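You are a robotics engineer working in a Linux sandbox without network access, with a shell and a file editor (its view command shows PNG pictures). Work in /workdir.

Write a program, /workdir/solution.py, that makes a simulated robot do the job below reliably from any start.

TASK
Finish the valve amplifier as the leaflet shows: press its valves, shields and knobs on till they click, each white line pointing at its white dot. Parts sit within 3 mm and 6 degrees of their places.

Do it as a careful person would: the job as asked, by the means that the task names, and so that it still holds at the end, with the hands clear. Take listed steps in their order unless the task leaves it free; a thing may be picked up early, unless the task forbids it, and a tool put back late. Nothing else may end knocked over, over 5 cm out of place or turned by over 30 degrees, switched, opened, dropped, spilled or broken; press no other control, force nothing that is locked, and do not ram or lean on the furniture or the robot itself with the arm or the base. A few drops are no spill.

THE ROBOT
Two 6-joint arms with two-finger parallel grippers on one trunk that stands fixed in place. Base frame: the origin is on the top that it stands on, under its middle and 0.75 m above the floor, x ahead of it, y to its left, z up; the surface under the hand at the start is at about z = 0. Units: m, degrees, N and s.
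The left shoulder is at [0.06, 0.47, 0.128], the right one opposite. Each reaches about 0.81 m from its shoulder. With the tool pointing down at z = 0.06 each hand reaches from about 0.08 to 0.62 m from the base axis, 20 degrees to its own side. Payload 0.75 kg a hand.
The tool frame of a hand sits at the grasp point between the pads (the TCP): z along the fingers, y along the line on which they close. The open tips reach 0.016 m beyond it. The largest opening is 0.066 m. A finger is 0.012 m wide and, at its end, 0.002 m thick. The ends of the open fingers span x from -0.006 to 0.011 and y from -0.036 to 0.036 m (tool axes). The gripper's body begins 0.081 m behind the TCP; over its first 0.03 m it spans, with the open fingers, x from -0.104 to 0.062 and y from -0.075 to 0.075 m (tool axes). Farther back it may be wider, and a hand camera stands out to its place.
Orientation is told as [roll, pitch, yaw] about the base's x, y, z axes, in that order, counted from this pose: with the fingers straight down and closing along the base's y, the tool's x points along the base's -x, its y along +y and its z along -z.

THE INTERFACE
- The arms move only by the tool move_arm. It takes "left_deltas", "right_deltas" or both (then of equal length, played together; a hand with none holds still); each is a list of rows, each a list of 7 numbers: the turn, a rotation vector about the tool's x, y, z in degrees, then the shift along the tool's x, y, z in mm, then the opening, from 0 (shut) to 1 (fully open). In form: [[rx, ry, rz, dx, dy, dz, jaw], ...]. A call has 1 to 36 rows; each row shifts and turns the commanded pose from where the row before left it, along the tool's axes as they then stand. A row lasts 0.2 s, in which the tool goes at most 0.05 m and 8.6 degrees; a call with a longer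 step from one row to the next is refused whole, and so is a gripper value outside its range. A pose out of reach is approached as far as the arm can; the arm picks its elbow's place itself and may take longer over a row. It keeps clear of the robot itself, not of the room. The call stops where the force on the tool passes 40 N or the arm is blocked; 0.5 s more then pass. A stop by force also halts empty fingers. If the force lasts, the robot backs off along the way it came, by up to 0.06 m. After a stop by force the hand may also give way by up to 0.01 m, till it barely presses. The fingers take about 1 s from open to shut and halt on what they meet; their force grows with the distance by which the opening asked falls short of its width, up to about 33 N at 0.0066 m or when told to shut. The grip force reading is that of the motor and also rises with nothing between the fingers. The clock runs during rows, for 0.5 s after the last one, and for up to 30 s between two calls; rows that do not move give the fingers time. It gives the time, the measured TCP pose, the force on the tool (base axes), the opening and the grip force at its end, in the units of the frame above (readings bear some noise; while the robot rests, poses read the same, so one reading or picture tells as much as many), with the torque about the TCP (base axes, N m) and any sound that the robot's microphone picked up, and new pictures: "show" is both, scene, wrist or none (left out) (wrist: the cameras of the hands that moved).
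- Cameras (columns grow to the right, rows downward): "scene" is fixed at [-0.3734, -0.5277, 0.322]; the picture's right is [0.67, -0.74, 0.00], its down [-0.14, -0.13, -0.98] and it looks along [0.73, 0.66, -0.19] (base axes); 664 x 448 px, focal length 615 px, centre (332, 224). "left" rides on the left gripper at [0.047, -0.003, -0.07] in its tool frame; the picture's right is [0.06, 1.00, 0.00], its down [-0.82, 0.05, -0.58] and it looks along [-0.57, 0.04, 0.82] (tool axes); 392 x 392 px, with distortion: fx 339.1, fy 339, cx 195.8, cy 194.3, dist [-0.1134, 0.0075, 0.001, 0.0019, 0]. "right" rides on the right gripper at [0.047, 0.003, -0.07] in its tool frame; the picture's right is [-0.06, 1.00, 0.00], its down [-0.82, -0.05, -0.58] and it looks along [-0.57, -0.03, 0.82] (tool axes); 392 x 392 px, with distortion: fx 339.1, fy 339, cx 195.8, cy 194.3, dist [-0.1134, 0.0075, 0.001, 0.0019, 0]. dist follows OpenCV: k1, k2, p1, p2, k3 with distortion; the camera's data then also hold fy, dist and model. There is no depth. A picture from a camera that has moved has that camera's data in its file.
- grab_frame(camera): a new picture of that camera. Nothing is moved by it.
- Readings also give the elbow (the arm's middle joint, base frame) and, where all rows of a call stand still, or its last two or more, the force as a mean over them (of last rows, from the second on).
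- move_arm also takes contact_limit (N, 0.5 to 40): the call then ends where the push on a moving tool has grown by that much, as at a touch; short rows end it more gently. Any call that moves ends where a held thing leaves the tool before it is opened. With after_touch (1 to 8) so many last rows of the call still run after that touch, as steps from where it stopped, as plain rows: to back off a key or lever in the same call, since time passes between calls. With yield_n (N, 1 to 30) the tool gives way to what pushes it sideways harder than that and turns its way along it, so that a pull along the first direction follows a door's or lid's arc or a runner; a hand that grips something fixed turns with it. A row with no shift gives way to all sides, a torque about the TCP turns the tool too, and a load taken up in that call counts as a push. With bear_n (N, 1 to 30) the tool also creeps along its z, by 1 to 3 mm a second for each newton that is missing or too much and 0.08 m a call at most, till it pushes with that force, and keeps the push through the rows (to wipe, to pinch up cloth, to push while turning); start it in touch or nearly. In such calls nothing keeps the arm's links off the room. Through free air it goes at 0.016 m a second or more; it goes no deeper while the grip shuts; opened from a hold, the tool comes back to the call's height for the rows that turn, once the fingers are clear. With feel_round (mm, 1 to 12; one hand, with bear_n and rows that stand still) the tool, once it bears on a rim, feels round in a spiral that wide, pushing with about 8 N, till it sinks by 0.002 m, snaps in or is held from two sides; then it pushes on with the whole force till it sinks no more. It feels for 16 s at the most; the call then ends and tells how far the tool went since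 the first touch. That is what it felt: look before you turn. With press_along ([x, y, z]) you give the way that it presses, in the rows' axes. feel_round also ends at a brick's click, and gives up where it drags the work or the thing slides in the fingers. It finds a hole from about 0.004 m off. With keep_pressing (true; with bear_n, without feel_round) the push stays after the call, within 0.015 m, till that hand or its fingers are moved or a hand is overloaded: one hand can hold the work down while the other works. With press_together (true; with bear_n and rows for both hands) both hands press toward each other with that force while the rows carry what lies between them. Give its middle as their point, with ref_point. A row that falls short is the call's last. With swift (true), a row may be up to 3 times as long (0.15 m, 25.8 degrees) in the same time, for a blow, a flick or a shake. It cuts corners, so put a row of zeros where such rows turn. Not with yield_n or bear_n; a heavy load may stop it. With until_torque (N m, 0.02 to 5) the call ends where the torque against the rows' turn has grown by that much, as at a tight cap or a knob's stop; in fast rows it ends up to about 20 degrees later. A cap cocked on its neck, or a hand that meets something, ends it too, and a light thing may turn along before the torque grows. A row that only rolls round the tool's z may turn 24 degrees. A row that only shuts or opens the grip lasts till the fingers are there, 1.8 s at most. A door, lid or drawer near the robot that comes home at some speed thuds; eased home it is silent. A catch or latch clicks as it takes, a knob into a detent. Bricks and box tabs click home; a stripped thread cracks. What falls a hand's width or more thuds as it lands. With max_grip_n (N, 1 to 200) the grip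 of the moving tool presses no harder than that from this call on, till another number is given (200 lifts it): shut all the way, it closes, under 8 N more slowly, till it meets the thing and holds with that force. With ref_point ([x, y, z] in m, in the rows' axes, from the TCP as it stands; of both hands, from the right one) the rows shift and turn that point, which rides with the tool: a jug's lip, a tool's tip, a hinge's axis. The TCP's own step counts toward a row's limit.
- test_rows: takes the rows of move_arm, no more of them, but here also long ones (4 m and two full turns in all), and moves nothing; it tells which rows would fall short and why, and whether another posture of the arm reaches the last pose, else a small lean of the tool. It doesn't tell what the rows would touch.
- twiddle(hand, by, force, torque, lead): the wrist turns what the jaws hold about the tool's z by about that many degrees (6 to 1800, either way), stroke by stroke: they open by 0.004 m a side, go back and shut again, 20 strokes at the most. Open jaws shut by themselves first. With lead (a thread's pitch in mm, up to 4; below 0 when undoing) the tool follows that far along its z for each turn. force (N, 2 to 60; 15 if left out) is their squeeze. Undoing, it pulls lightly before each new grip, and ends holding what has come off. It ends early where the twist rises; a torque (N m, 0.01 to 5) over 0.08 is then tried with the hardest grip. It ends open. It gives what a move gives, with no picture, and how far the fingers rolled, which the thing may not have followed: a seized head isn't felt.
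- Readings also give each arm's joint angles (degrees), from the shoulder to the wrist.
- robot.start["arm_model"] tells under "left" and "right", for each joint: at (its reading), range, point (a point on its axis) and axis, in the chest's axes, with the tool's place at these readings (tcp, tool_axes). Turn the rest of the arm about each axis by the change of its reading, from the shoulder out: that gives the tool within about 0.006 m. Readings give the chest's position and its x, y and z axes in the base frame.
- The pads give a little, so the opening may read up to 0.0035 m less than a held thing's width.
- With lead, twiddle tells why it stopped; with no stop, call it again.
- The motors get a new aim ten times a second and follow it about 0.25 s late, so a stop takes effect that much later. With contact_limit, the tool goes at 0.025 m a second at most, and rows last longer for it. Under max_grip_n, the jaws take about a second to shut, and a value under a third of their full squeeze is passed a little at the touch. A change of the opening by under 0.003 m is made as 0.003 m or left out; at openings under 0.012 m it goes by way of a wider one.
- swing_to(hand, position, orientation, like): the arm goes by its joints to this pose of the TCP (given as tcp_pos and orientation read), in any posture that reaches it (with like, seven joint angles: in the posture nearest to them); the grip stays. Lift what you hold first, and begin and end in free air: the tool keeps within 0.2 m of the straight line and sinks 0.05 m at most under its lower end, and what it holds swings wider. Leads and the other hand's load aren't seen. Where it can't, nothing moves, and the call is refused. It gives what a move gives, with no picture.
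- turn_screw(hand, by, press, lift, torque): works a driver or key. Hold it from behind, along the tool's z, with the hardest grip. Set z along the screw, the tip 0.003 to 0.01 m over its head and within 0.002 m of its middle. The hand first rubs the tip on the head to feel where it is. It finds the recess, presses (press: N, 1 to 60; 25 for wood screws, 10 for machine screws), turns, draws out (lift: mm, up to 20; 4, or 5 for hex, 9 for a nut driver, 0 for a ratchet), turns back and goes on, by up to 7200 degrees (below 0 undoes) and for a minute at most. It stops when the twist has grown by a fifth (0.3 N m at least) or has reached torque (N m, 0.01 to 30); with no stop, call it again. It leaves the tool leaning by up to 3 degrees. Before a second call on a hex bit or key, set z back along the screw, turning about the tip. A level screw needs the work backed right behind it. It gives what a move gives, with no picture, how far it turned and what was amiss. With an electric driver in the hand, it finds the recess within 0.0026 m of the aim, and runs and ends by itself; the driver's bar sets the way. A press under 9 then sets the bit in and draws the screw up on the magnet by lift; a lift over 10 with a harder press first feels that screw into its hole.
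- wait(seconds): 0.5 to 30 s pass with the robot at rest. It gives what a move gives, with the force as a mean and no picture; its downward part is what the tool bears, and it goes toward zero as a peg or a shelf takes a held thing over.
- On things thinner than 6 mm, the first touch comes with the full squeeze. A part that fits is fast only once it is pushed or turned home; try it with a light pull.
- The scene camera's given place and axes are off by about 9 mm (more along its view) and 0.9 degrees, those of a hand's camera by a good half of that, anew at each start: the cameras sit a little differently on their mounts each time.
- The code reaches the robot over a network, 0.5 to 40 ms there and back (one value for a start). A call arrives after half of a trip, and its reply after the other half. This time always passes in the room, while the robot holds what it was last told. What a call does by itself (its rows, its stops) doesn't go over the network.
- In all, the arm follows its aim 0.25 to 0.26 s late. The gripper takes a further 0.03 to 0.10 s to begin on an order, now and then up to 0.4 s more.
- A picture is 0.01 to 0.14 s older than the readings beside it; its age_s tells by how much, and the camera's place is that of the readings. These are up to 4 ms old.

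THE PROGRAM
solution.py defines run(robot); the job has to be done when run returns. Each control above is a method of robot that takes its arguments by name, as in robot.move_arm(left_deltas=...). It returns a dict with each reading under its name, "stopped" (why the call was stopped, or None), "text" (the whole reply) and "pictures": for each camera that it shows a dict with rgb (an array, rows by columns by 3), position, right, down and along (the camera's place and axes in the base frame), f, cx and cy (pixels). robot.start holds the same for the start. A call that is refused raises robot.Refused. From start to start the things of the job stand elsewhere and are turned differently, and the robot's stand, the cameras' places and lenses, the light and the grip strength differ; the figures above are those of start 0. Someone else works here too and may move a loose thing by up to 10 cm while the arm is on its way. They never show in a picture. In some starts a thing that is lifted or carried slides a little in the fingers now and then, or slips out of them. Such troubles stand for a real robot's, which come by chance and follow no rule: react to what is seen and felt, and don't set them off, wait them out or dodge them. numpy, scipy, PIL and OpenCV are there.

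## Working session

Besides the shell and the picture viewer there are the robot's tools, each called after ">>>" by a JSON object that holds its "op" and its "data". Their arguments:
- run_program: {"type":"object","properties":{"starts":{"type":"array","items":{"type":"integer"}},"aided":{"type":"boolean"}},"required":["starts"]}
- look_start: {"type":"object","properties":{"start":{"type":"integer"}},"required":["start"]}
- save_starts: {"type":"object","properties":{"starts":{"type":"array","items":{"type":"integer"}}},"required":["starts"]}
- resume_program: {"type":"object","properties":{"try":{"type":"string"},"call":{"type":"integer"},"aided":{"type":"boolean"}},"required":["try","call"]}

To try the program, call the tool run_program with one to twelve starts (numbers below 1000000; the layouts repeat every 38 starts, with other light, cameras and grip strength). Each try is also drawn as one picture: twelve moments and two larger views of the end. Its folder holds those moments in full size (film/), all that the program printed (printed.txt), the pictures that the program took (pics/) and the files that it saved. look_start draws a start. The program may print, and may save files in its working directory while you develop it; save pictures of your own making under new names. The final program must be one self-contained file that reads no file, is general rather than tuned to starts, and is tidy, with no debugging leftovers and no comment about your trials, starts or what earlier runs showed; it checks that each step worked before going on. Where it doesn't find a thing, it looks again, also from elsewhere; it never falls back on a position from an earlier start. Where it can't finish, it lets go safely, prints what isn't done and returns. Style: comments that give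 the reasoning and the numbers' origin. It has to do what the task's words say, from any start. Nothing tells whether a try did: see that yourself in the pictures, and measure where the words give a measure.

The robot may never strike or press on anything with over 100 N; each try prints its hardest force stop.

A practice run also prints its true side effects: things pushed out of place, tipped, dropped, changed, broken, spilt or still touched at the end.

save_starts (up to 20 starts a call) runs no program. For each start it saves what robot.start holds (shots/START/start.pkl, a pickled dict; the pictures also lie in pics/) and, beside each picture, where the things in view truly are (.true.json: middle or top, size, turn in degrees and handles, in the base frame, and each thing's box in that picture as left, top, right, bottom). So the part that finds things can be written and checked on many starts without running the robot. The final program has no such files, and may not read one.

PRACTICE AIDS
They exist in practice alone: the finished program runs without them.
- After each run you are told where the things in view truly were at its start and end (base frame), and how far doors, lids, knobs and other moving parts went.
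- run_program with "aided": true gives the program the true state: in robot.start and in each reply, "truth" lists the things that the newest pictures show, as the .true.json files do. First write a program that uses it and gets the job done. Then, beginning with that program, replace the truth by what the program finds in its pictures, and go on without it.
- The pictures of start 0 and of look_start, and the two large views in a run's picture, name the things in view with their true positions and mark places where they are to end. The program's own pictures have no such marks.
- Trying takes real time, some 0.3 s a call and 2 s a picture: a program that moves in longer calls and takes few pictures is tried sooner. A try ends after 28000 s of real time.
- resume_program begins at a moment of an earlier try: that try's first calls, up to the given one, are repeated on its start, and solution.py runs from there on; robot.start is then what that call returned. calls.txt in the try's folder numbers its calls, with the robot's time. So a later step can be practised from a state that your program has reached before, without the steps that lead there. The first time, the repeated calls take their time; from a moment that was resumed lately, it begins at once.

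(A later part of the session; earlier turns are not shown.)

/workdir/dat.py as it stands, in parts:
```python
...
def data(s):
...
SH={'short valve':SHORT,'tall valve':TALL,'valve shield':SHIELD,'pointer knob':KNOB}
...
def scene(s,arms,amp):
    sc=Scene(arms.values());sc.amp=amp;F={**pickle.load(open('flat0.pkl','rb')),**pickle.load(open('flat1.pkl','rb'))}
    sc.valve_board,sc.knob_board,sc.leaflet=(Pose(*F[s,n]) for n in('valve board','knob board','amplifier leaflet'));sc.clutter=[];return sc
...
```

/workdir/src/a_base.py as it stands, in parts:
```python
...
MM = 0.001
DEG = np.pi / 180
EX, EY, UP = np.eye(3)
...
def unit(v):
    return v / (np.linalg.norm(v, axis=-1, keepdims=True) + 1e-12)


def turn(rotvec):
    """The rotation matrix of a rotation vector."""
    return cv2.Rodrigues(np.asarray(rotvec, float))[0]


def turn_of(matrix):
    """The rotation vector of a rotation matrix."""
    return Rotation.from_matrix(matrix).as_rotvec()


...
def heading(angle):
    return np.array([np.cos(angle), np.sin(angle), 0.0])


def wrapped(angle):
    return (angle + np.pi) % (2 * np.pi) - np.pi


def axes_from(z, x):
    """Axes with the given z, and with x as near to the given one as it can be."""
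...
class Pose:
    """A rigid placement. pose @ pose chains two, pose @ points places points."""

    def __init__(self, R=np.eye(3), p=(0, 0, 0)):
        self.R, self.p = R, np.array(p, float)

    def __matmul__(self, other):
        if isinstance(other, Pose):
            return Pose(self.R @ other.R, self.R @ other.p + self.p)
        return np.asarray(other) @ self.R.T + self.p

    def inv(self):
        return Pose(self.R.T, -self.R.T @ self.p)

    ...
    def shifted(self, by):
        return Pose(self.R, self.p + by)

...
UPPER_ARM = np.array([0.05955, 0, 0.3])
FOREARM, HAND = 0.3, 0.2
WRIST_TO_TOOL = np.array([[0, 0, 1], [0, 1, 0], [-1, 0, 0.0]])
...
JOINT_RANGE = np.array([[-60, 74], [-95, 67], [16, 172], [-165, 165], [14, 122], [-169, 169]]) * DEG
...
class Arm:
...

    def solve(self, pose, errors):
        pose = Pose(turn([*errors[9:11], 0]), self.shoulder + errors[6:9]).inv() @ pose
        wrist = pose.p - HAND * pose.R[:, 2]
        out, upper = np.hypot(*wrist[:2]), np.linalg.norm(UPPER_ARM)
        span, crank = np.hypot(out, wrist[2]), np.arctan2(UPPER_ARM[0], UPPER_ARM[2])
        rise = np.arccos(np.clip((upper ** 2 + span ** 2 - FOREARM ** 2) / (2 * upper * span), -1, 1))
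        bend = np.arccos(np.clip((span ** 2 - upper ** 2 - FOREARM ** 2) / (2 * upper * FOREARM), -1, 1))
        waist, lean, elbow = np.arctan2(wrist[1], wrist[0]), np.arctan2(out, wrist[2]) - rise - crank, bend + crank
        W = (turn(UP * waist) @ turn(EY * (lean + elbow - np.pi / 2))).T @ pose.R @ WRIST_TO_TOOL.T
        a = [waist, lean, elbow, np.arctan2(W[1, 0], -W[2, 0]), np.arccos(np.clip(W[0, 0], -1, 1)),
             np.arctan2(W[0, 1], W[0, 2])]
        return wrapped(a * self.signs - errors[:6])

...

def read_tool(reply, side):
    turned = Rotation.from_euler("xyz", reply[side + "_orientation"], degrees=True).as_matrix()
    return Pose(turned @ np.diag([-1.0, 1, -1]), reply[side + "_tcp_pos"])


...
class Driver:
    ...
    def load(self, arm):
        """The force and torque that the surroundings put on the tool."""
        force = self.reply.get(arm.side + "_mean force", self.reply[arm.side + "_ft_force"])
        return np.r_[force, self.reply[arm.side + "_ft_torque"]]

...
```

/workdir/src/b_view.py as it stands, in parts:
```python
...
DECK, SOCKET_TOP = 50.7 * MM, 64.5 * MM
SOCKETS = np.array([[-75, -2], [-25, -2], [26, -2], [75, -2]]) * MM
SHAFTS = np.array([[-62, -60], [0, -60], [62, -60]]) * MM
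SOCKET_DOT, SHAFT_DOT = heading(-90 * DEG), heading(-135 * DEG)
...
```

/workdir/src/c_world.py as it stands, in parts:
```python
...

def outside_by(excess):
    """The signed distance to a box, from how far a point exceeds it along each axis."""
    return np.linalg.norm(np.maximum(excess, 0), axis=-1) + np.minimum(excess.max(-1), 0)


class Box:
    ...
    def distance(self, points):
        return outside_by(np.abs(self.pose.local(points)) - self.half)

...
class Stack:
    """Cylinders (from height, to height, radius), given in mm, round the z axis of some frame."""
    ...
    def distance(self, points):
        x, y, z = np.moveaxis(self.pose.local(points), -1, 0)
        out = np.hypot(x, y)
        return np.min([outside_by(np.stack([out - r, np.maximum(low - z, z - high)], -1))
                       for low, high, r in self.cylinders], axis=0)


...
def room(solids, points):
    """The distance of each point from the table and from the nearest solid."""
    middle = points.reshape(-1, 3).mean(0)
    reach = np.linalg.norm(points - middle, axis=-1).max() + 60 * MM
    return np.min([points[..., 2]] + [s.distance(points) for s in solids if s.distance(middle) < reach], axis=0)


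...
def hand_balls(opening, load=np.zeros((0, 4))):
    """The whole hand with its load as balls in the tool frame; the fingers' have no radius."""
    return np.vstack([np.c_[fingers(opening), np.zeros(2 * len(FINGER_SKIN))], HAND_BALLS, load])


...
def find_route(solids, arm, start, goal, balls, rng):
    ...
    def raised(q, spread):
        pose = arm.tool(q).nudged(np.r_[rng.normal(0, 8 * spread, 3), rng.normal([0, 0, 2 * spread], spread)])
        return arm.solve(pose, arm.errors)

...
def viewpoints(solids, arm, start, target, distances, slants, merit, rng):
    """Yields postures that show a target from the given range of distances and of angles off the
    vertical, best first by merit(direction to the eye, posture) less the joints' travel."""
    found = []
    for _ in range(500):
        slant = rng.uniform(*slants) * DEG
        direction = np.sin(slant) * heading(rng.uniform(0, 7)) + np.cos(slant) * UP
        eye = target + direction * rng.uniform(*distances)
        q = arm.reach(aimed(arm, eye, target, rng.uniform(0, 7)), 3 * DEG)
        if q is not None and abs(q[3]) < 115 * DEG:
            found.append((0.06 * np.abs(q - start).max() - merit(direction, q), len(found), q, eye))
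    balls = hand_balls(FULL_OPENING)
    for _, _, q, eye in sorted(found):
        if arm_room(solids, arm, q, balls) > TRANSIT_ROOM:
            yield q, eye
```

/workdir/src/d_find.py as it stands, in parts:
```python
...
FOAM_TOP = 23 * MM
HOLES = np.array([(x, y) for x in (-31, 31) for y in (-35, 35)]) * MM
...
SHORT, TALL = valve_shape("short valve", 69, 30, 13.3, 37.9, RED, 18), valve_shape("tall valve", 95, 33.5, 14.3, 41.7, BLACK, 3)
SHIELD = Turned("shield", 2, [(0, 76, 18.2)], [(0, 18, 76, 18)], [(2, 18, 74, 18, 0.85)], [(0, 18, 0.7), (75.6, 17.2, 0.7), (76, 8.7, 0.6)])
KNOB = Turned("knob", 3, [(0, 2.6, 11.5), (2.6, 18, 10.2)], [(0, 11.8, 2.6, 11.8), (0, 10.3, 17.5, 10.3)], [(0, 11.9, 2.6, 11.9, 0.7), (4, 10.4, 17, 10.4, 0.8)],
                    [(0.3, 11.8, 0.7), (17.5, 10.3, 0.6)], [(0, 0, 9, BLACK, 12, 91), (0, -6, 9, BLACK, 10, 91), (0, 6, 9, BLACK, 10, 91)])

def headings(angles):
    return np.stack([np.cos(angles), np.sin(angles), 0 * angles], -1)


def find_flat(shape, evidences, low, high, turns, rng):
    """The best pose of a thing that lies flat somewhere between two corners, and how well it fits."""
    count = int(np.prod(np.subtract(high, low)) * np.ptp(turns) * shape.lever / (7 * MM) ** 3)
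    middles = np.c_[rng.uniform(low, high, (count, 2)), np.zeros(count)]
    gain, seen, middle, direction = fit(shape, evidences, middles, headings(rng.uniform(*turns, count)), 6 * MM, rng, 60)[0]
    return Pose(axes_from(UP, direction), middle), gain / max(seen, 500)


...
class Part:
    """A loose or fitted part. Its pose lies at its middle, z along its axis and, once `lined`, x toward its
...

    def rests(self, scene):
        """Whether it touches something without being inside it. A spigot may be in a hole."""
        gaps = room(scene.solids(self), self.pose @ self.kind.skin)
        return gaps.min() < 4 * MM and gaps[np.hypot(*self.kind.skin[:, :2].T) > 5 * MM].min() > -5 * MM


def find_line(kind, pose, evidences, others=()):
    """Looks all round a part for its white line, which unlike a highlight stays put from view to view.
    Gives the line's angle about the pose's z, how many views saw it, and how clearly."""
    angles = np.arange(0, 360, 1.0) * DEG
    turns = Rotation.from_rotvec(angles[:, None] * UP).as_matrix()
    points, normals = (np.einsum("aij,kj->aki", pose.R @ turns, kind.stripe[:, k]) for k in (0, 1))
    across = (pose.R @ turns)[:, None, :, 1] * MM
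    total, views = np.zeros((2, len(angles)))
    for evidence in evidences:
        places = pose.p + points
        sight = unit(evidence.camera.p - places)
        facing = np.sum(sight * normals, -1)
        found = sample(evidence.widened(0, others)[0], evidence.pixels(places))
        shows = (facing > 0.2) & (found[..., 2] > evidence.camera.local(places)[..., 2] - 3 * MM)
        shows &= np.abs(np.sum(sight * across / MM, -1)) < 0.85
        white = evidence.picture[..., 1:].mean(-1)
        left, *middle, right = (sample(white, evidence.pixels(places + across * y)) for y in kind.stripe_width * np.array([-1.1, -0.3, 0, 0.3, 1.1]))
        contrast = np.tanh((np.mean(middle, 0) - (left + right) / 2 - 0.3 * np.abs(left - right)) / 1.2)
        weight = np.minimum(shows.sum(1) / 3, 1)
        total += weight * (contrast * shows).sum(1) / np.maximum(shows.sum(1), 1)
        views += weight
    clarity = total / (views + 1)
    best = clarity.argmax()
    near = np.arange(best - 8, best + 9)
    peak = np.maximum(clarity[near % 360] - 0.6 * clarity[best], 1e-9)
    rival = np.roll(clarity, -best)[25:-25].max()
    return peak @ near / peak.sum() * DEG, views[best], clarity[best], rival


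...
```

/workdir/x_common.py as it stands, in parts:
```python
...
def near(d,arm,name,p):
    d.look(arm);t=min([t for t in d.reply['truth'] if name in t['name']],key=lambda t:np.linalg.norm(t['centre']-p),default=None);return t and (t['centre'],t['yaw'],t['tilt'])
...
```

View /workdir/v/a.png

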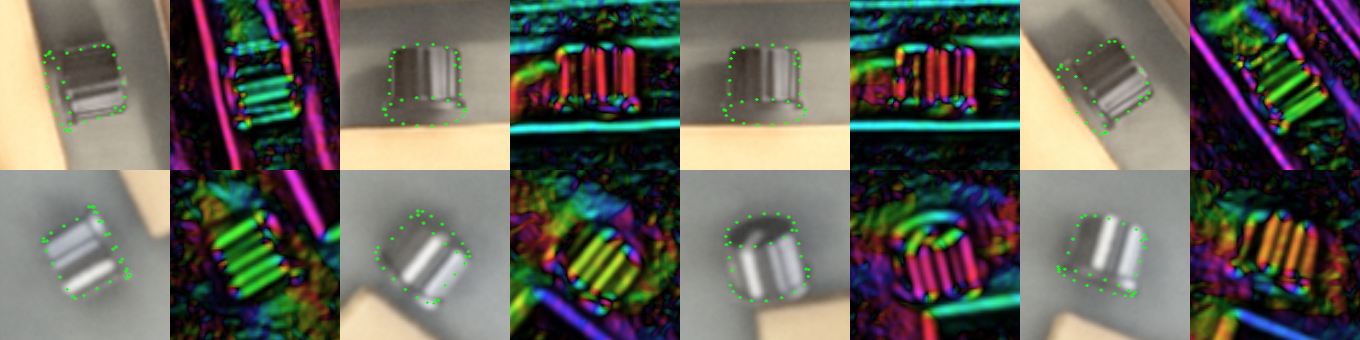

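```bash
cd /workdir
python3 - <<'E'
s=open('src/a_base.py').read()
a=s.index("    def solve(self, pose, errors):");b=s.index("def read_tool")
s=s[:a]+'''    def solve(self, pose, errors=None):
        """The joint angles for a tool pose, or for an array of them."""
        errors = self.errors if errors is None else errors
        pose = Pose(turn([*errors[9:11], 0]), self.shoulder + errors[6:9]).inv() @ pose
        x, y, z = np.moveaxis(pose.p - HAND * pose.R[..., 2], -1, 0)
        out, upper = np.hypot(x, y), np.linalg.norm(UPPER_ARM)
        span, crank = np.hypot(out, z), np.arctan2(UPPER_ARM[0], UPPER_ARM[2])
        rise = np.arccos(np.clip((upper ** 2 + span ** 2 - FOREARM ** 2) / (2 * upper * span), -1, 1))
        bend = np.arccos(np.clip((span ** 2 - upper ** 2 - FOREARM ** 2) / (2 * upper * FOREARM), -1, 1))
        waist, lean, elbow = np.arctan2(y, x), np.arctan2(out, z) - rise - crank, bend + crank
        W = turns(-EY, lean + elbow - np.pi / 2) @ turns(-UP, waist) @ pose.R @ WRIST_TO_TOOL.T
        a = [waist, lean, elbow, np.arctan2(W[..., 1, 0], -W[..., 2, 0]), np.arccos(np.clip(W[..., 0, 0], -1, 1)),
             np.arctan2(W[..., 0, 1], W[..., 0, 2])]
        return wrapped(np.stack(a, -1) * self.signs - errors[:6])

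    def reach(self, pose, spare=0.0):
        """The joint angles for a true tool pose, or None if they are not within range by `spare`."""
        q = self.solve(pose)
        return q if range_left(q) > spare else None


def range_left(q):
    return np.minimum(q - JOINT_RANGE[:, 0], JOINT_RANGE[:, 1] - q).min(-1)


'''+s[b:]
s=s.replace('''def turn_of(matrix):''','''def turns(axis, angles):
    """The rotation matrices about one axis for an array of angles."""
    cross, angles = np.cross(np.eye(3), axis), np.asarray(angles)[..., None, None]
    return np.eye(3) + np.sin(angles) * cross + (1 - np.cos(angles)) * (cross @ cross)


def turn_of(matrix):''')
s=s.replace("    return np.array([np.cos(angle), np.sin(angle), 0.0])","    return np.stack([np.cos(angle), np.sin(angle), 0.0 * angle], -1)")
s=s.replace('''    """A rigid placement. pose @ pose chains two, pose @ points places points."""''','''    """A rigid placement, or an array of them. pose @ pose chains two, pose @ points places points."""''')
s=s.replace("return Pose(self.R @ other.R, self.R @ other.p + self.p)\n        return np.asarray(other) @ self.R.T + self.p\n","return Pose(self.R @ other.R, (self.R @ other.p[..., None])[..., 0] + self.p)\n        return np.asarray(other) @ self.R.T + self.p\n\n    def __getitem__(self, index):\n        return Pose(self.R[index], self.p[index])\n")
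s=s.replace("arm.solve(pose, arm.errors)","arm.solve(pose)")
open('src/a_base.py','w').write(s)
s=open('src/c_world.py').read().replace("arm.solve(pose, arm.errors)","arm.solve(pose)")
s=s.replace('''    return np.min([points[..., 2]] + [s.distance(points) for s in solids if s.distance(middle) < reach], axis=0)''','''    least = points[..., 2]
    for solid in solids:
        if solid.distance(middle) < reach:
            least = np.minimum(least, solid.distance(points))
    return least''')
s=s.replace('''def outside_by(excess):
    """The signed distance to a box, from how far a point exceeds it along each axis."""
    return np.linalg.norm(np.maximum(excess, 0), axis=-1) + np.minimum(excess.max(-1), 0)''','''def outside_by(*excess):
    """The signed distance to a box, from how far a point exceeds it along each axis."""
    return np.sqrt(sum(np.maximum(over, 0) ** 2 for over in excess)) + np.minimum(np.max(excess, 0), 0)''')
s=s.replace("outside_by(np.abs(self.pose.local(points)) - self.half)","outside_by(*np.moveaxis(np.abs(self.pose.local(points)) - self.half, -1, 0))").replace("outside_by(np.stack([out - r, np.maximum(low - z, z - high)], -1))\n                       for","outside_by(out - r, np.maximum(low - z, z - high)) for").replace("out = np.hypot(x, y)","out = np.sqrt(x * x + y * y)")
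open('src/c_world.py','w').write(s)
s=open('src/d_find.py').read()
a=s.index("def headings");b=s.index("def find_flat");s=s[:a]+s[b:];s=s.replace("headings(","heading(")
s=s.replace("low, high, turns, rng","low, high, yaws, rng").replace("np.ptp(turns)","np.ptp(yaws)").replace("rng.uniform(*turns, count)","rng.uniform(*yaws, count)")
s=s.replace("    turns = Rotation.from_rotvec(angles[:, None] * UP).as_matrix()\n","    axes = pose.R @ turns(UP, angles)\n").replace("pose.R @ turns, kind","axes, kind").replace("(pose.R @ turns)[:, None","axes[:, None")
s=s.replace("(4, 10.4, 17, 10.4, 0.8)]","(4, 10.4, 17, 10.4, 0.8),\n               (5, 2.5, 16, 2.5, 0.35), (5, 6.5, 16, 6.5, 0.35)]")
open('src/d_find.py','w').write(s)
E
cat > src/e_plan.py <<'E'


# --------------------------------------------------------------------------- how to hold a part and where to put it

ROLLS = np.arange(0, 360, 15) * DEG
PAD_MIDDLE = 2 * MM
MOVE_COST = 3.0


def grip_poses(grips):
    """The tool's pose in the part's frame for grips (height on the axis that is pinched, how far beyond the
    TCP that is, the tool's angle from the axis, its roll about the axis, the fingers' gap before they shut)."""
    height, beyond, pitch, roll, _ = np.moveaxis(grips, -1, 0)
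    R = turns(UP, roll) @ turns(EY, pitch + np.pi)
    return Pose(R, height[..., None] * UP - PAD_MIDDLE * R[..., 0] - beyond[..., None] * R[..., 2])


def grip_width(kind, grips):
    return 2 * MM * kind.body[np.minimum(np.searchsorted(kind.body[:, 1], grips[..., 0] / MM), len(kind.body) - 1), 2]


def hand_points(tools, openings):
    """The centres of the hand's balls for an array of tool poses and openings, and their radii."""
    shut, spread = hand_balls(0), hand_balls(1) - hand_balls(0)
    local = shut[:, :3] + openings[..., None, None] * spread[:, :3]
    return local @ np.swapaxes(tools.R, -1, -2) + tools.p[..., None, :], shut[:, 3]


def holding_cost(kind, grips):
    """How poor grips are in themselves: infinite where the hand would be in the part's way."""
    height, beyond, pitch, _, gap = np.moveaxis(grips, -1, 0)
    points, radii = hand_points(grip_poses(grips), grip_width(kind, grips))
    free = (Stack(Pose(), kind.body).distance(points) - radii * 1.15).min(-1) > -1.8 * MM
    low, high, price = np.transpose(kind.holds) * [[MM], [MM], [1]]
    held = height[..., None] + kind.length / 2
    cost = np.where((held >= low - 1e-6) & (held <= high + 1e-6), price, np.inf).min(-1)
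    # Near the tips the pads are narrow, and a part that lies across them is held by little.
    cost = cost + np.sin(pitch) ** 2 * (np.maximum(beyond - 5 * MM, 0) / (6 * MM)) ** 2 + cramped(gap)
    return np.where(free & (beyond > -6 * MM) & (beyond < 13 * MM) & (gap < 10 * MM), cost, np.inf)


def cramped(clearance):
    return (np.maximum(6 * MM - clearance, 0) / (2.5 * MM)) ** 2


def way_out(tools):
    """The way up that doesn't take the fingers toward what lies between them."""
    closing = tools.R[..., 1]
    return unit(UP - closing[..., 2:] * closing)


def pose_costs(arm, solids, tools, openings, rise):
    """How awkward an array of tool poses are to get into and out of, and the room that they have."""
    raised = tools.shifted(way_out(tools) * rise)
    q, high = arm.solve(tools), arm.solve(raised)
    spare = np.minimum(range_left(q), range_left(high))
    tilt = np.arccos(-tools.R[..., 2, 2].clip(-1, 1))
    # A stretched arm is imprecise, and so is one that works at the end of a joint's range.
    cost = (tilt / (38 * DEG)) ** 2 + (np.maximum(42 * DEG - q[..., 2], 0) / (14 * DEG)) ** 2
    cost += (np.maximum(9 * DEG - spare, 0) / (6 * DEG)) ** 2 + (np.maximum(np.abs(q[..., 3]) - 90 * DEG, 0) / (30 * DEG)) ** 2
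    usable = (spare > 2 * DEG) & (tilt < 70 * DEG) & (np.abs(q - high).max(-1) < 40 * DEG)
    clearance = np.full(cost.shape, -np.inf)
    if usable.any():
        points, radii = hand_points(tools[usable], np.broadcast_to(openings, cost.shape)[usable])
        points = np.stack([points, points + way_out(tools[usable])[:, None] * 22 * MM])
        clearance[usable] = (room(solids, points) - radii).min(axis=(0, 2))
    return cost + cramped(clearance), clearance


class Place:
    """Somewhere to put a part. `entry` is how far it has to be lowered after it first meets something;
    `onward` is, for each roll about its axis, the cost of what would be left to do."""

    def __init__(self, pose, entry=0.0, final=False):
        self.pose, self.entry, self.final = pose, entry, final
        self.onward = np.zeros(len(ROLLS))

    def rolled(self):
        return self.pose @ Pose(turns(UP, ROLLS), np.zeros((len(ROLLS), 3)))

    def costs(self, arm, solids, tools, openings):
        cost, clearance = pose_costs(arm, solids, tools, openings, self.entry + 25 * MM)
        return cost * (1.5 if self.final else 1), clearance


def grip_grid(kind):
    """A kind's usable grips, by rolls and all else, and what each costs in itself."""
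    heights = [h for low, high, _ in kind.holds for h in np.linspace(low, high, 1 + int((high - low) / 9))]
    grips = np.array([(h * MM - kind.length / 2, beyond * MM, pitch * DEG, 0, 4 * MM) for h in heights
                      for beyond in (4, 10) for pitch in range(-130, 131, 10)])
    cost = holding_cost(kind, grips)
    return grips[cost < np.inf] + ROLLS[:, None, None] * np.eye(5)[3], cost[cost < np.inf]


def plan_move(arms, scene, part, goal, stops, rng, now=True):
    """The first move of the cheapest way to bring a part to its goal, if need be with stops where it is put
    down and taken anew, or by the other hand. Unless `now`, it only goes as far as a stop. Gives the cost,
    the least room, the arm, the grip and the place."""
    kind, solids = part.kind, scene.solids(part)
    grips, holding = grip_grid(kind)
    tools, openings = grip_poses(grips), grip_width(kind, grips) + 2 * grips[..., 4]
    here = Place(part.pose, 25 * MM)

    def table(place):
        """Costs by the part's roll at the place, by arm, and by grip."""
        cost = np.array([place.costs(arm, solids, place.pose @ tools, openings)[0] for arm in arms])
        return np.array([np.roll(cost, -k, axis=1) for k in range(len(ROLLS))])

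    if kind is not SHIELD:
        goal.onward = np.where(ROLLS == 0, 0, np.inf)
    # In the last move the hand's camera should face the white line.
    places, tables = [goal] + stops, [table(place) for place in [goal] + stops]
    tables[0] = tables[0] + (kind is not SHIELD) * 0.5 * (1 + np.cos(grips[..., 3]))
    for stop in stops:
        stop.onward = np.full(len(ROLLS), np.inf)
    for _ in range(3):
        ahead = np.min([(costs + place.onward[:, None, None, None]).min(0) for place, costs in zip(places, tables)], 0)
        for stop, costs in zip(stops, tables[1:]):
            stop.onward = (costs + ahead + holding).min(axis=(1, 2, 3)) + MOVE_COST

    # Only a part that stands upright keeps its roll when the fingers shut.
    direct = now and (kind is SHIELD or (part.lined and part.upright()))
    first, options = table(here)[0] + holding, []
    for place, costs in list(zip(places, tables))[0 if direct else 1:]:
        total = first + costs + place.onward[:, None, None, None]
        for side, arm in enumerate(arms):
            roll, *index = np.unravel_index(total[:, side].argmin(), total[:, side].shape)
            options.append((total[:, side].min(), len(options), arm, grips[tuple(index)], place, roll))

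    def polished(cost, _, arm, grip, place, roll):
        """Tight spots lie between the grid's steps."""
        for size in (1, 0.7, 0.5, 0.3):
            tried = grip + rng.normal(0, size, (120, 5)) * [3 * MM, 3 * MM, 6 * DEG, 7 * DEG, 1.5 * MM]
            tried[0] = grip
            held, opened = grip_poses(tried), grip_width(kind, tried) + 2 * tried[:, 4]
            (taking, room_here), (putting, room_there) = (
                at.costs(arm, solids, pose @ held, opened) for at, pose in ((here, part.pose), (place, place.rolled()[roll])))
            total = taking + putting + holding_cost(kind, tried) + place.onward[roll]
            grip = tried[total.argmin()]
        return total.min(), np.min([room_here, room_there, tried[:, 4]], 0)[total.argmin()], arm, grip, place

    return min((polished(*option) for option in sorted(options)[:4] if option[0] < np.inf), key=lambda plan: plan[0], default=None)


def goal_place(amp, kind, index):
    """A valve's base sits on its socket, a shield on the deck, a knob 1.3 mm above it."""
    if kind is KNOB:
        xy, foot, line, entry = SHAFTS[index], DECK + 1.3 * MM, SHAFT_DOT, 12.5 * MM
    elif kind is SHIELD:
        xy, foot, line, entry = SOCKETS[index], DECK - 0.7 * MM, EX, 70 * MM
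    else:
        xy, foot, line, entry = SOCKETS[index], SOCKET_TOP - 13 * MM, SOCKET_DOT, 13 * MM
    return Place(amp @ Pose(axes_from(UP, line), np.r_[xy, foot + kind.length / 2]), entry, final=True)


def stopping_places(scene, part, bare, rng):
    """Free places where a part can stand or lie. Valves stand only in the holes of their board."""
    kind, solids = part.kind, scene.solids(part)
    others = [other.solid() for other in scene.parts if other is not part]
    stops = []
    if kind in (SHORT, TALL) and scene.valve_board:
        for hole in HOLES:
            pose = scene.valve_board @ Pose(p=np.r_[hole, FOAM_TOP - 13 * MM + kind.length / 2])
            if room(others, pose @ kind.skin).min() > 4 * MM:
                stops.append(Place(pose, 13 * MM))
    for standing, count in ((True, 0 if kind in (SHORT, TALL) else 8), (False, 8)):
        count += len(stops)
        for _ in range(400):
            axis = UP if standing else heading(rng.uniform(0, 7))
            floor = rng.choice([0, 8 * MM]) if standing else 0
            middle = np.r_[rng.uniform([0.14, -0.33], [0.46, 0.33]) + scene.amp.p[:2] * [0, 1], floor]
            pose = Pose(axes_from(axis, EX), middle + UP * (kind.length / 2 if standing else kind.radius))
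            # All round it the ground is level and nothing stands near.
            around = middle + heading(ROLLS) * (kind.radius + 8 * MM)
            around = np.vstack([around + (axis - axis * UP) * kind.length * end for end in (-0.5, 0, 0.5)])
            level = np.abs(room(solids, around + UP * 12 * MM) - 12 * MM).max() < 0.5 * MM
            if level and (floor or bare(around)) and len(stops) < count:
                stops.append(Place(pose))
    return stops


SHORT.holds, TALL.holds = [(34, 56, 0), (16, 27, 0.5), (4, 9, 6)], [(44, 80, 0), (17, 30, 0.5), (4, 9, 6)]
SHIELD.holds, KNOB.holds = [(20, 60, 0)], [(8, 12, 0)]
E
python3 - <<'E'
s=open('/workdir/src/d_find.py').read()
s=s.replace('''    def rests(self, scene):''','''    def upright(self):
        return self.pose.R[2, 2] > np.cos(12 * DEG)

    def rests(self, scene):''')
open('/workdir/src/d_find.py','w').write(s)
E
cat > t7.py <<'E'
import sys
exec(open('dat.py').read())
rng=np.random.default_rng(0);PP={**pickle.load(open('parts0.pkl','rb')),**pickle.load(open('parts1.pkl','rb'))}
def desc(pl,part):
    if pl is None: return 'NONE'
    c,r,arm,g,place=pl;return '%s c%.0f r%.1f h%.0f b%.0f p%.0f g%.1f>%s'%(arm.side[0],c,r/MM,(g[0]+part.kind.length/2)/MM,g[1]/MM,g[2]/DEG,g[4]/MM,'G' if place.final else 'U' if place.pose.R[2,2]>.9 else 'L')
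for s in [int(a) for a in sys.argv[1:]]:
    arms,amp,V,P,T=data(s);sc=scene(s,arms,amp);K={k.name:k for k in SH.values()};sc.parts=[Part(K[n],p,R[:,2]) for n,R,p in PP[s]];o=[];t0=time.time()
    for kind,idx in((SHORT,(0,1)),(TALL,(2,3)),(SHIELD,(0,1)),(KNOB,(0,1,2))):
        for p,i in zip([p for p in sc.parts if p.kind is kind],idx):
            if p.upright(): p.pose=Pose(axes_from(UP,heading(rng.uniform(0,7))),p.pose.p);p.lined=True
            g=goal_place(amp,kind,i);sol=sc.parts
            if kind is SHIELD: pass
            pl=plan_move(list(arms.values()),sc,p,g,stopping_places(sc,p,lambda x:True,rng),rng);o.append(kind.name[:3]+('U ' if p.upright() else 'L ')+desc(pl,p));p.pose=g.pose
    print(s,'%.0fs'%(time.time()-t0),' | '.join(o),flush=True)
E
python3 t7.py 1 12 & python3 t7.py 27 14; wait
```

```text
27 145s shoL l c23 r-2.0 h40 b12 p-69 g1.1>U | shoL l c8 r4.8 h34 b10 p-56 g6.5>U | talL l c7 r5.7 h48 b8 p-48 g6.9>U | talL l c8 r5.7 h49 b9 p41 g6.0>U | shiL r c5 r5.1 h60 b13 p38 g5.1>G | shiL r c7 r6.2 h24 b5 p-90 g6.2>L | knoU r c0 r5.6 h12 b10 p5 g6.7>G | knoU r c0 r6.6 h11 b12 p3 g7.2>G | knoL r c11 r3.8 h10 b13 p42 g4.6>U
1 149s shoL l c7 r5.6 h37 b7 p-50 g9.2>U | shoL l c18 r3.7 h4 b12 p-86 g4.5>L | talU l c0 r6.2 h55 b10 p-0 g6.2>G | talL l c4 r5.9 h46 b5 p-24 g6.0>U | shiL r c8 r6.0 h35 b4 p-49 g8.2>U | shiL r c8 r6.1 h51 b5 p-95 g8.8>L | knoU r c4 r4.5 h12 b13 p-19 g4.5>G | knoU r c1 r5.8 h11 b12 p6 g6.6>G | knoL r c24 r5.0 h9 b11 p120 g7.7>L
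14 143s shoL l c19 r-0.2 h45 b10 p-66 g1.2>U | shoL l c7 r5.2 h36 b8 p-61 g7.3>U | talU l c0 r6.7 h49 b13 p0 g6.7>G | talU l c0 r8.9 h62 b-1 p-0 g8.9>G | shiU l c1 r5.7 h59 b7 p-27 g5.7>G | shiL r c7 r6.3 h23 b5 p-50 g7.7>U | knoU l c3 r5.4 h11 b13 p-27 g5.7>G | knoU r c1 r5.6 h11 b12 p3 g5.6>G | knoL r c9 r5.7 h12 b12 p32 g5.7>U
12 141s shoU l c0 r6.7 h46 b9 p-0 g6.7>G | shoL l c4 r5.6 h46 b4 p-22 g7.6>U | talU l c0 r7.4 h44 b2 p10 g7.4>G | talL l c12 r2.6 h77 b13 p68 g5.0>U | shiL r c7 r5.4 h23 b8 p-50 g5.9>U | shiL r c7 r5.9 h58 b9 p-50 g7.2>U | knoU r c0 r6.0 h12 b12 p5 g7.0>G | knoU r c0 r5.9 h11 b12 p2 g5.9>G | knoU r c0 r6.7 h11 b13 p0 g6.7>G
```

```bash
cd /workdir; ls; wc -l src/*.py; cat src/a_base.py
```

```text
amp1.py
ba.py
cam.py
dat.py
e1.py
e10.py
e11.py
e12.py
e13.py
e14.py
e15.py
e16.py
e2.py
e3.py
e4.py
e5.py
e6.py
e7.py
e8.py
e9.py
fits.pkl
flat0.pkl
flat1.pkl
fr.py
kfit.py
kfit2.py
kfit3.py
kin.py
lib0.py
lib1.py
mm.py
mont.py
o0.txt
o1.txt
o2.txt
off.py
parts0.pkl
parts1.pkl
pics
runs
sag.py
shots
show.py
side.py
solution.py
src
st.py
start0
t1.py
t2.py
t3.py
t4.py
t5.py
t6.py
t7.py
tab.py
v
vv.pkl
x_common.py
  287 src/a_base.py
  191 src/b_view.py
  175 src/c_world.py
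  374 src/d_find.py
  183 src/e_plan.py
 1210 total
import cv2
import numpy as np
from scipy.optimize import least_squares
from scipy.spatial.transform import Rotation

MM = 0.001
DEG = np.pi / 180
EX, EY, UP = np.eye(3)
SIDES = ("left", "right")


# --------------------------------------------------------------------------- geometry

def unit(v):
    return v / (np.linalg.norm(v, axis=-1, keepdims=True) + 1e-12)


def turn(rotvec):
    """The rotation matrix of a rotation vector."""
    return cv2.Rodrigues(np.asarray(rotvec, float))[0]


def turns(axis, angles):
    """The rotation matrices about one axis for an array of angles."""
    cross, angles = np.cross(np.eye(3), axis), np.asarray(angles)[..., None, None]
    return np.eye(3) + np.sin(angles) * cross + (1 - np.cos(angles)) * (cross @ cross)


def turn_of(matrix):
    """The rotation vector of a rotation matrix."""
    return Rotation.from_matrix(matrix).as_rotvec()


def angle_between(a, b):
    return np.arccos(np.clip(unit(a) @ unit(b), -1, 1))


def heading(angle):
    return np.stack([np.cos(angle), np.sin(angle), 0.0 * angle], -1)


def wrapped(angle):
    return (angle + np.pi) % (2 * np.pi) - np.pi


def axes_from(z, x):
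    """Axes with the given z, and with x as near to the given one as it can be."""
    z = unit(np.asarray(z, float))
    x = x - z * (x @ z)
    if np.linalg.norm(x) < 1e-6:
        x = np.cross(z, [0.48, 0.6, 0.64])
    x = unit(x)
    return np.column_stack([x, np.cross(z, x), z])


class Pose:
    """A rigid placement, or an array of them. pose @ pose chains two, pose @ points places points."""

    def __init__(self, R=np.eye(3), p=(0, 0, 0)):
        self.R, self.p = R, np.array(p, float)

    def __matmul__(self, other):
        if isinstance(other, Pose):
            return Pose(self.R @ other.R, (self.R @ other.p[..., None])[..., 0] + self.p)
        return np.asarray(other) @ self.R.T + self.p

    def __getitem__(self, index):
        return Pose(self.R[index], self.p[index])

    def inv(self):
        return Pose(self.R.T, -self.R.T @ self.p)

    def local(self, points):
        return (points - self.p) @ self.R

    def shifted(self, by):
        return Pose(self.R, self.p + by)

    def nudged(self, step):
        """Turned about its own origin by step[:3] and shifted by step[3:], along the outer axes."""
        return Pose(turn(step[:3]) @ self.R, self.p + step[3:])

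    def toward(self, other, share):
        return self.nudged(share * np.r_[turn_of(other.R @ self.R.T), other.p - self.p])

    def gap(self, other):
        """The distance and the angle to another pose."""
        return np.linalg.norm(self.p - other.p), np.linalg.norm(turn_of(self.R.T @ other.R))


def flat_pose(x, y, yaw, z=0.0):
    return Pose(turn(UP * yaw), (x, y, z))


def yaw_of(pose):
    return np.arctan2(pose.R[1, 0], pose.R[0, 0])


# --------------------------------------------------------------------------- the arms

# Link lengths as robot.start["arm_model"] gives them.
UPPER_ARM = np.array([0.05955, 0, 0.3])
FOREARM, HAND = 0.3, 0.2
WRIST_TO_TOOL = np.array([[0, 0, 1], [0, 1, 0], [-1, 0, 0.0]])
# The joints' ranges less a margin. Past 76 degrees the waist meets the trunk; the wrist is kept
# bent one way, clear of its singular posture.
JOINT_RANGE = np.array([[-60, 74], [-95, 67], [16, 172], [-165, 165], [14, 122], [-169, 169]]) * DEG
PARKED = np.array([0, -30, 100, 0, 105, 0]) * DEG
# How far each joint trails its command through friction, measured by coming at a pose from both sides.
JOINT_LAG = np.array([0.1, 0.55, 0.4, 0.15, 0.15, 0.1]) * DEG
# How far each joint gives under the arm's own weight, for each metre of level lever to the TCP.
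JOINT_SAG = np.array([0, 1.87, 1.35, 2.15, 1.39, 0]) * DEG
JOINT_STIFFNESS = np.array([60, 265, 227, 78, 50, 10])
FULL_OPENING = 66 * MM
NO_ERRORS = np.zeros(17)


class Arm:
    """Kinematics of one arm. Joint angles are always those that the motors read; `errors` holds what
    calibration found between these and the truth: 6 joint offsets, the shoulder's shift (3) and tilt (2),
    and the turn (3) and shift (3) of the camera on its mount."""

    def __init__(self, side, start):
        self.side = side
        self.shoulder = np.add(start["chest position"], start["arm_model"][side]["point"][1])
        self.signs = np.array([-1, 1, 1, -1, 1, -1]) if side == "left" else np.ones(6)
        self.errors = NO_ERRORS
        self.opening, self.command, self.trim = FULL_OPENING, None, np.zeros(6)
        self.nominal_mount = read_tool(start, side).inv() @ read_camera(start["pictures"][side])

    def links(self, q, errors):
        """Elbow, wrist and tool pose."""
        a = (q + errors[:6]) * self.signs
        upper = turn([*errors[9:11], 0]) @ turn(UP * a[0]) @ turn(EY * a[1])
        fore = upper @ turn(EY * (a[2] - np.pi / 2))
        R = fore @ turn(EX * a[3]) @ turn(EY * a[4]) @ turn(EX * a[5]) @ WRIST_TO_TOOL
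        elbow = self.shoulder + errors[6:9] + upper @ UPPER_ARM
        wrist = elbow + fore[:, 0] * FOREARM
        return elbow, wrist, Pose(R, wrist + R[:, 2] * HAND)

    def tool(self, q):
        return self.links(q, self.errors)[2]

    def tool_as_read(self, q):
        return self.links(q, NO_ERRORS)[2]

    def jacobian(self, q):
        """How the TCP shifts (first three rows) and turns with each joint."""
        moved = [self.tool_as_read(q + 1e-4 * joint) for joint in np.eye(6)]
        here = self.tool_as_read(q)
        return np.array([np.r_[pose.p - here.p, turn_of(pose.R @ here.R.T)] for pose in moved]).T / 1e-4

    def sag(self, q):
        return JOINT_SAG * self.jacobian(q)[2]

    def wind_up(self, q, push):
        """How far the command has to lie beyond the joints for the tool to exert a force and torque."""
        return push @ self.jacobian(q) / JOINT_STIFFNESS

    def mount(self, errors=None):
        """The camera's pose in the tool frame."""
        return self.nominal_mount.nudged((self.errors if errors is None else errors)[11:])

    def solve(self, pose, errors=None):
        """The joint angles for a tool pose, or for an array of them."""
        errors = self.errors if errors is None else errors
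        pose = Pose(turn([*errors[9:11], 0]), self.shoulder + errors[6:9]).inv() @ pose
        x, y, z = np.moveaxis(pose.p - HAND * pose.R[..., 2], -1, 0)
        out, upper = np.hypot(x, y), np.linalg.norm(UPPER_ARM)
        span, crank = np.hypot(out, z), np.arctan2(UPPER_ARM[0], UPPER_ARM[2])
        rise = np.arccos(np.clip((upper ** 2 + span ** 2 - FOREARM ** 2) / (2 * upper * span), -1, 1))
        bend = np.arccos(np.clip((span ** 2 - upper ** 2 - FOREARM ** 2) / (2 * upper * FOREARM), -1, 1))
        waist, lean, elbow = np.arctan2(y, x), np.arctan2(out, z) - rise - crank, bend + crank
        W = turns(-EY, lean + elbow - np.pi / 2) @ turns(-UP, waist) @ pose.R @ WRIST_TO_TOOL.T
        a = [waist, lean, elbow, np.arctan2(W[..., 1, 0], -W[..., 2, 0]), np.arccos(np.clip(W[..., 0, 0], -1, 1)),
             np.arctan2(W[..., 0, 1], W[..., 0, 2])]
        return wrapped(np.stack(a, -1) * self.signs - errors[:6])

    def reach(self, pose, spare=0.0):
        """The joint angles for a true tool pose, or None if they are not within range by `spare`."""
        q = self.solve(pose)
        return q if range_left(q) > spare else None


def range_left(q):
    return np.minimum(q - JOINT_RANGE[:, 0], JOINT_RANGE[:, 1] - q).min(-1)


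def read_tool(reply, side):
    turned = Rotation.from_euler("xyz", reply[side + "_orientation"], degrees=True).as_matrix()
    return Pose(turned @ np.diag([-1.0, 1, -1]), reply[side + "_tcp_pos"])


def read_camera(picture):
    return Pose(axes_from(picture["along"], np.asarray(picture["right"])), picture["position"])


class Driver:
    """Sends moves to the robot and keeps its latest readings. Rows count from the commanded pose, which
    the robot doesn't report, so that is tracked here."""

    def __init__(self, robot):
        self.robot, self.reply = robot, robot.start
        self.arms = {side: Arm(side, robot.start) for side in SIDES}
        self.heard = ""
        for arm in self.arms.values():
            self.guess_command(arm, np.zeros(6))

    def joints(self, arm):
        """The TCP reading is finer than the joint readings, so it is used wherever both agree."""
        coarse = np.delete(self.reply[arm.side + "_joint angles"], 2) * DEG
        change = wrapped(arm.solve(read_tool(self.reply, arm.side), NO_ERRORS) - coarse)
        return coarse + change if np.abs(change).max() < 1 * DEG else coarse

    def tool(self, arm):
        return arm.tool(self.joints(arm))

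    def width(self, arm):
        return self.reply[arm.side + "_width"]

    def load(self, arm):
        """The force and torque that the surroundings put on the tool."""
        force = self.reply.get(arm.side + "_mean force", self.reply[arm.side + "_ft_force"])
        return np.r_[force, self.reply[arm.side + "_ft_torque"]]

    def guess_command(self, arm, load):
        q = self.joints(arm)
        arm.command = arm.tool_as_read(q + arm.sag(q) + arm.wind_up(q, -load))

    def send(self, arm, rows, **options):
        """Plays rows of (turn, shift); False if the robot stopped on the way."""
        for first in range(0, len(rows), 36):
            batch = np.array(rows[first:first + 36])
            deltas = np.c_[batch, np.full(len(batch), arm.opening / FULL_OPENING)].tolist()
            self.reply = self.robot.move_arm(**{arm.side + "_deltas": deltas}, **options)
            self.heard += str(self.reply.get("heard", ""))
            for row in batch:
                arm.command = arm.command @ Pose(turn(row[:3] * DEG), row[3:] * MM)
            if self.reply["stopped"] or "out of reach" in self.reply["text"]:
                self.guess_command(arm, self.load(arm))
                return False
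        return True

    def play(self, arm, aims, **options):
        """Commands a list of joint angles as they are, one row each where that is not too long."""
        rows = []
        poses = [arm.command] + [arm.tool_as_read(aim) for aim in aims]
        for a, b in zip(poses, poses[1:]):
            distance, angle = a.gap(b)
            count = int(max(distance / (48 * MM), angle / (8.4 * DEG))) + 1
            for k in range(count):
                step = a.toward(b, k / count).inv() @ a.toward(b, (k + 1) / count)
                rows.append(np.r_[turn_of(step.R) / DEG, step.p / MM])
        return self.send(arm, rows, **options)

    def follow(self, arm, path, stride=40 * MM, **options):
        """Moves through a list of joint angles. Each joint is led by its friction lag while it moves;
        the lead is taken back at the end, or the joint would creep on while the robot rests."""
        q = self.joints(arm)
        aims, lead = [], np.zeros(6)
        for goal in path:
            way = goal - q
            lead = np.clip(lead + 3 * way, -JOINT_LAG, JOINT_LAG)
            distance = np.linalg.norm(arm.tool(goal).p - arm.tool(q).p)
            count = int(max(distance / stride, np.abs(way).max() / (8 * DEG))) + 1
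            aims += [q + way * k / count + lead for k in range(1, count + 1)]
            q = goal
        return self.play(arm, [aim + arm.sag(aim) + arm.trim for aim in aims + [aims[-1]] * 2 + [q]], **options)

    def settle(self, arm, pose, within=0.6 * MM, tries=5):
        """Corrects the small rest by which the soft joints miss a pose."""
        q = arm.solve(pose)
        for _ in range(tries):
            distance, angle = self.tool(arm).gap(pose)
            if distance + 0.05 * angle < within or not self.follow(arm, [q]):
                break
            arm.trim = arm.trim + 0.3 * (q - self.joints(arm))
        return self.tool(arm).gap(pose)[0]

    def set_opening(self, arm, opening, **options):
        arm.opening = float(np.clip(opening, 0, FULL_OPENING))
        self.send(arm, np.zeros((2, 6)), **options)

    def look(self, arm):
        """A still row lets the arm come to rest and gives a picture together with its readings."""
        self.send(arm, np.zeros((1, 6)), show="wrist")
        return View(arm, self.joints(arm), self.reply["pictures"][arm.side], self.width(arm))
```

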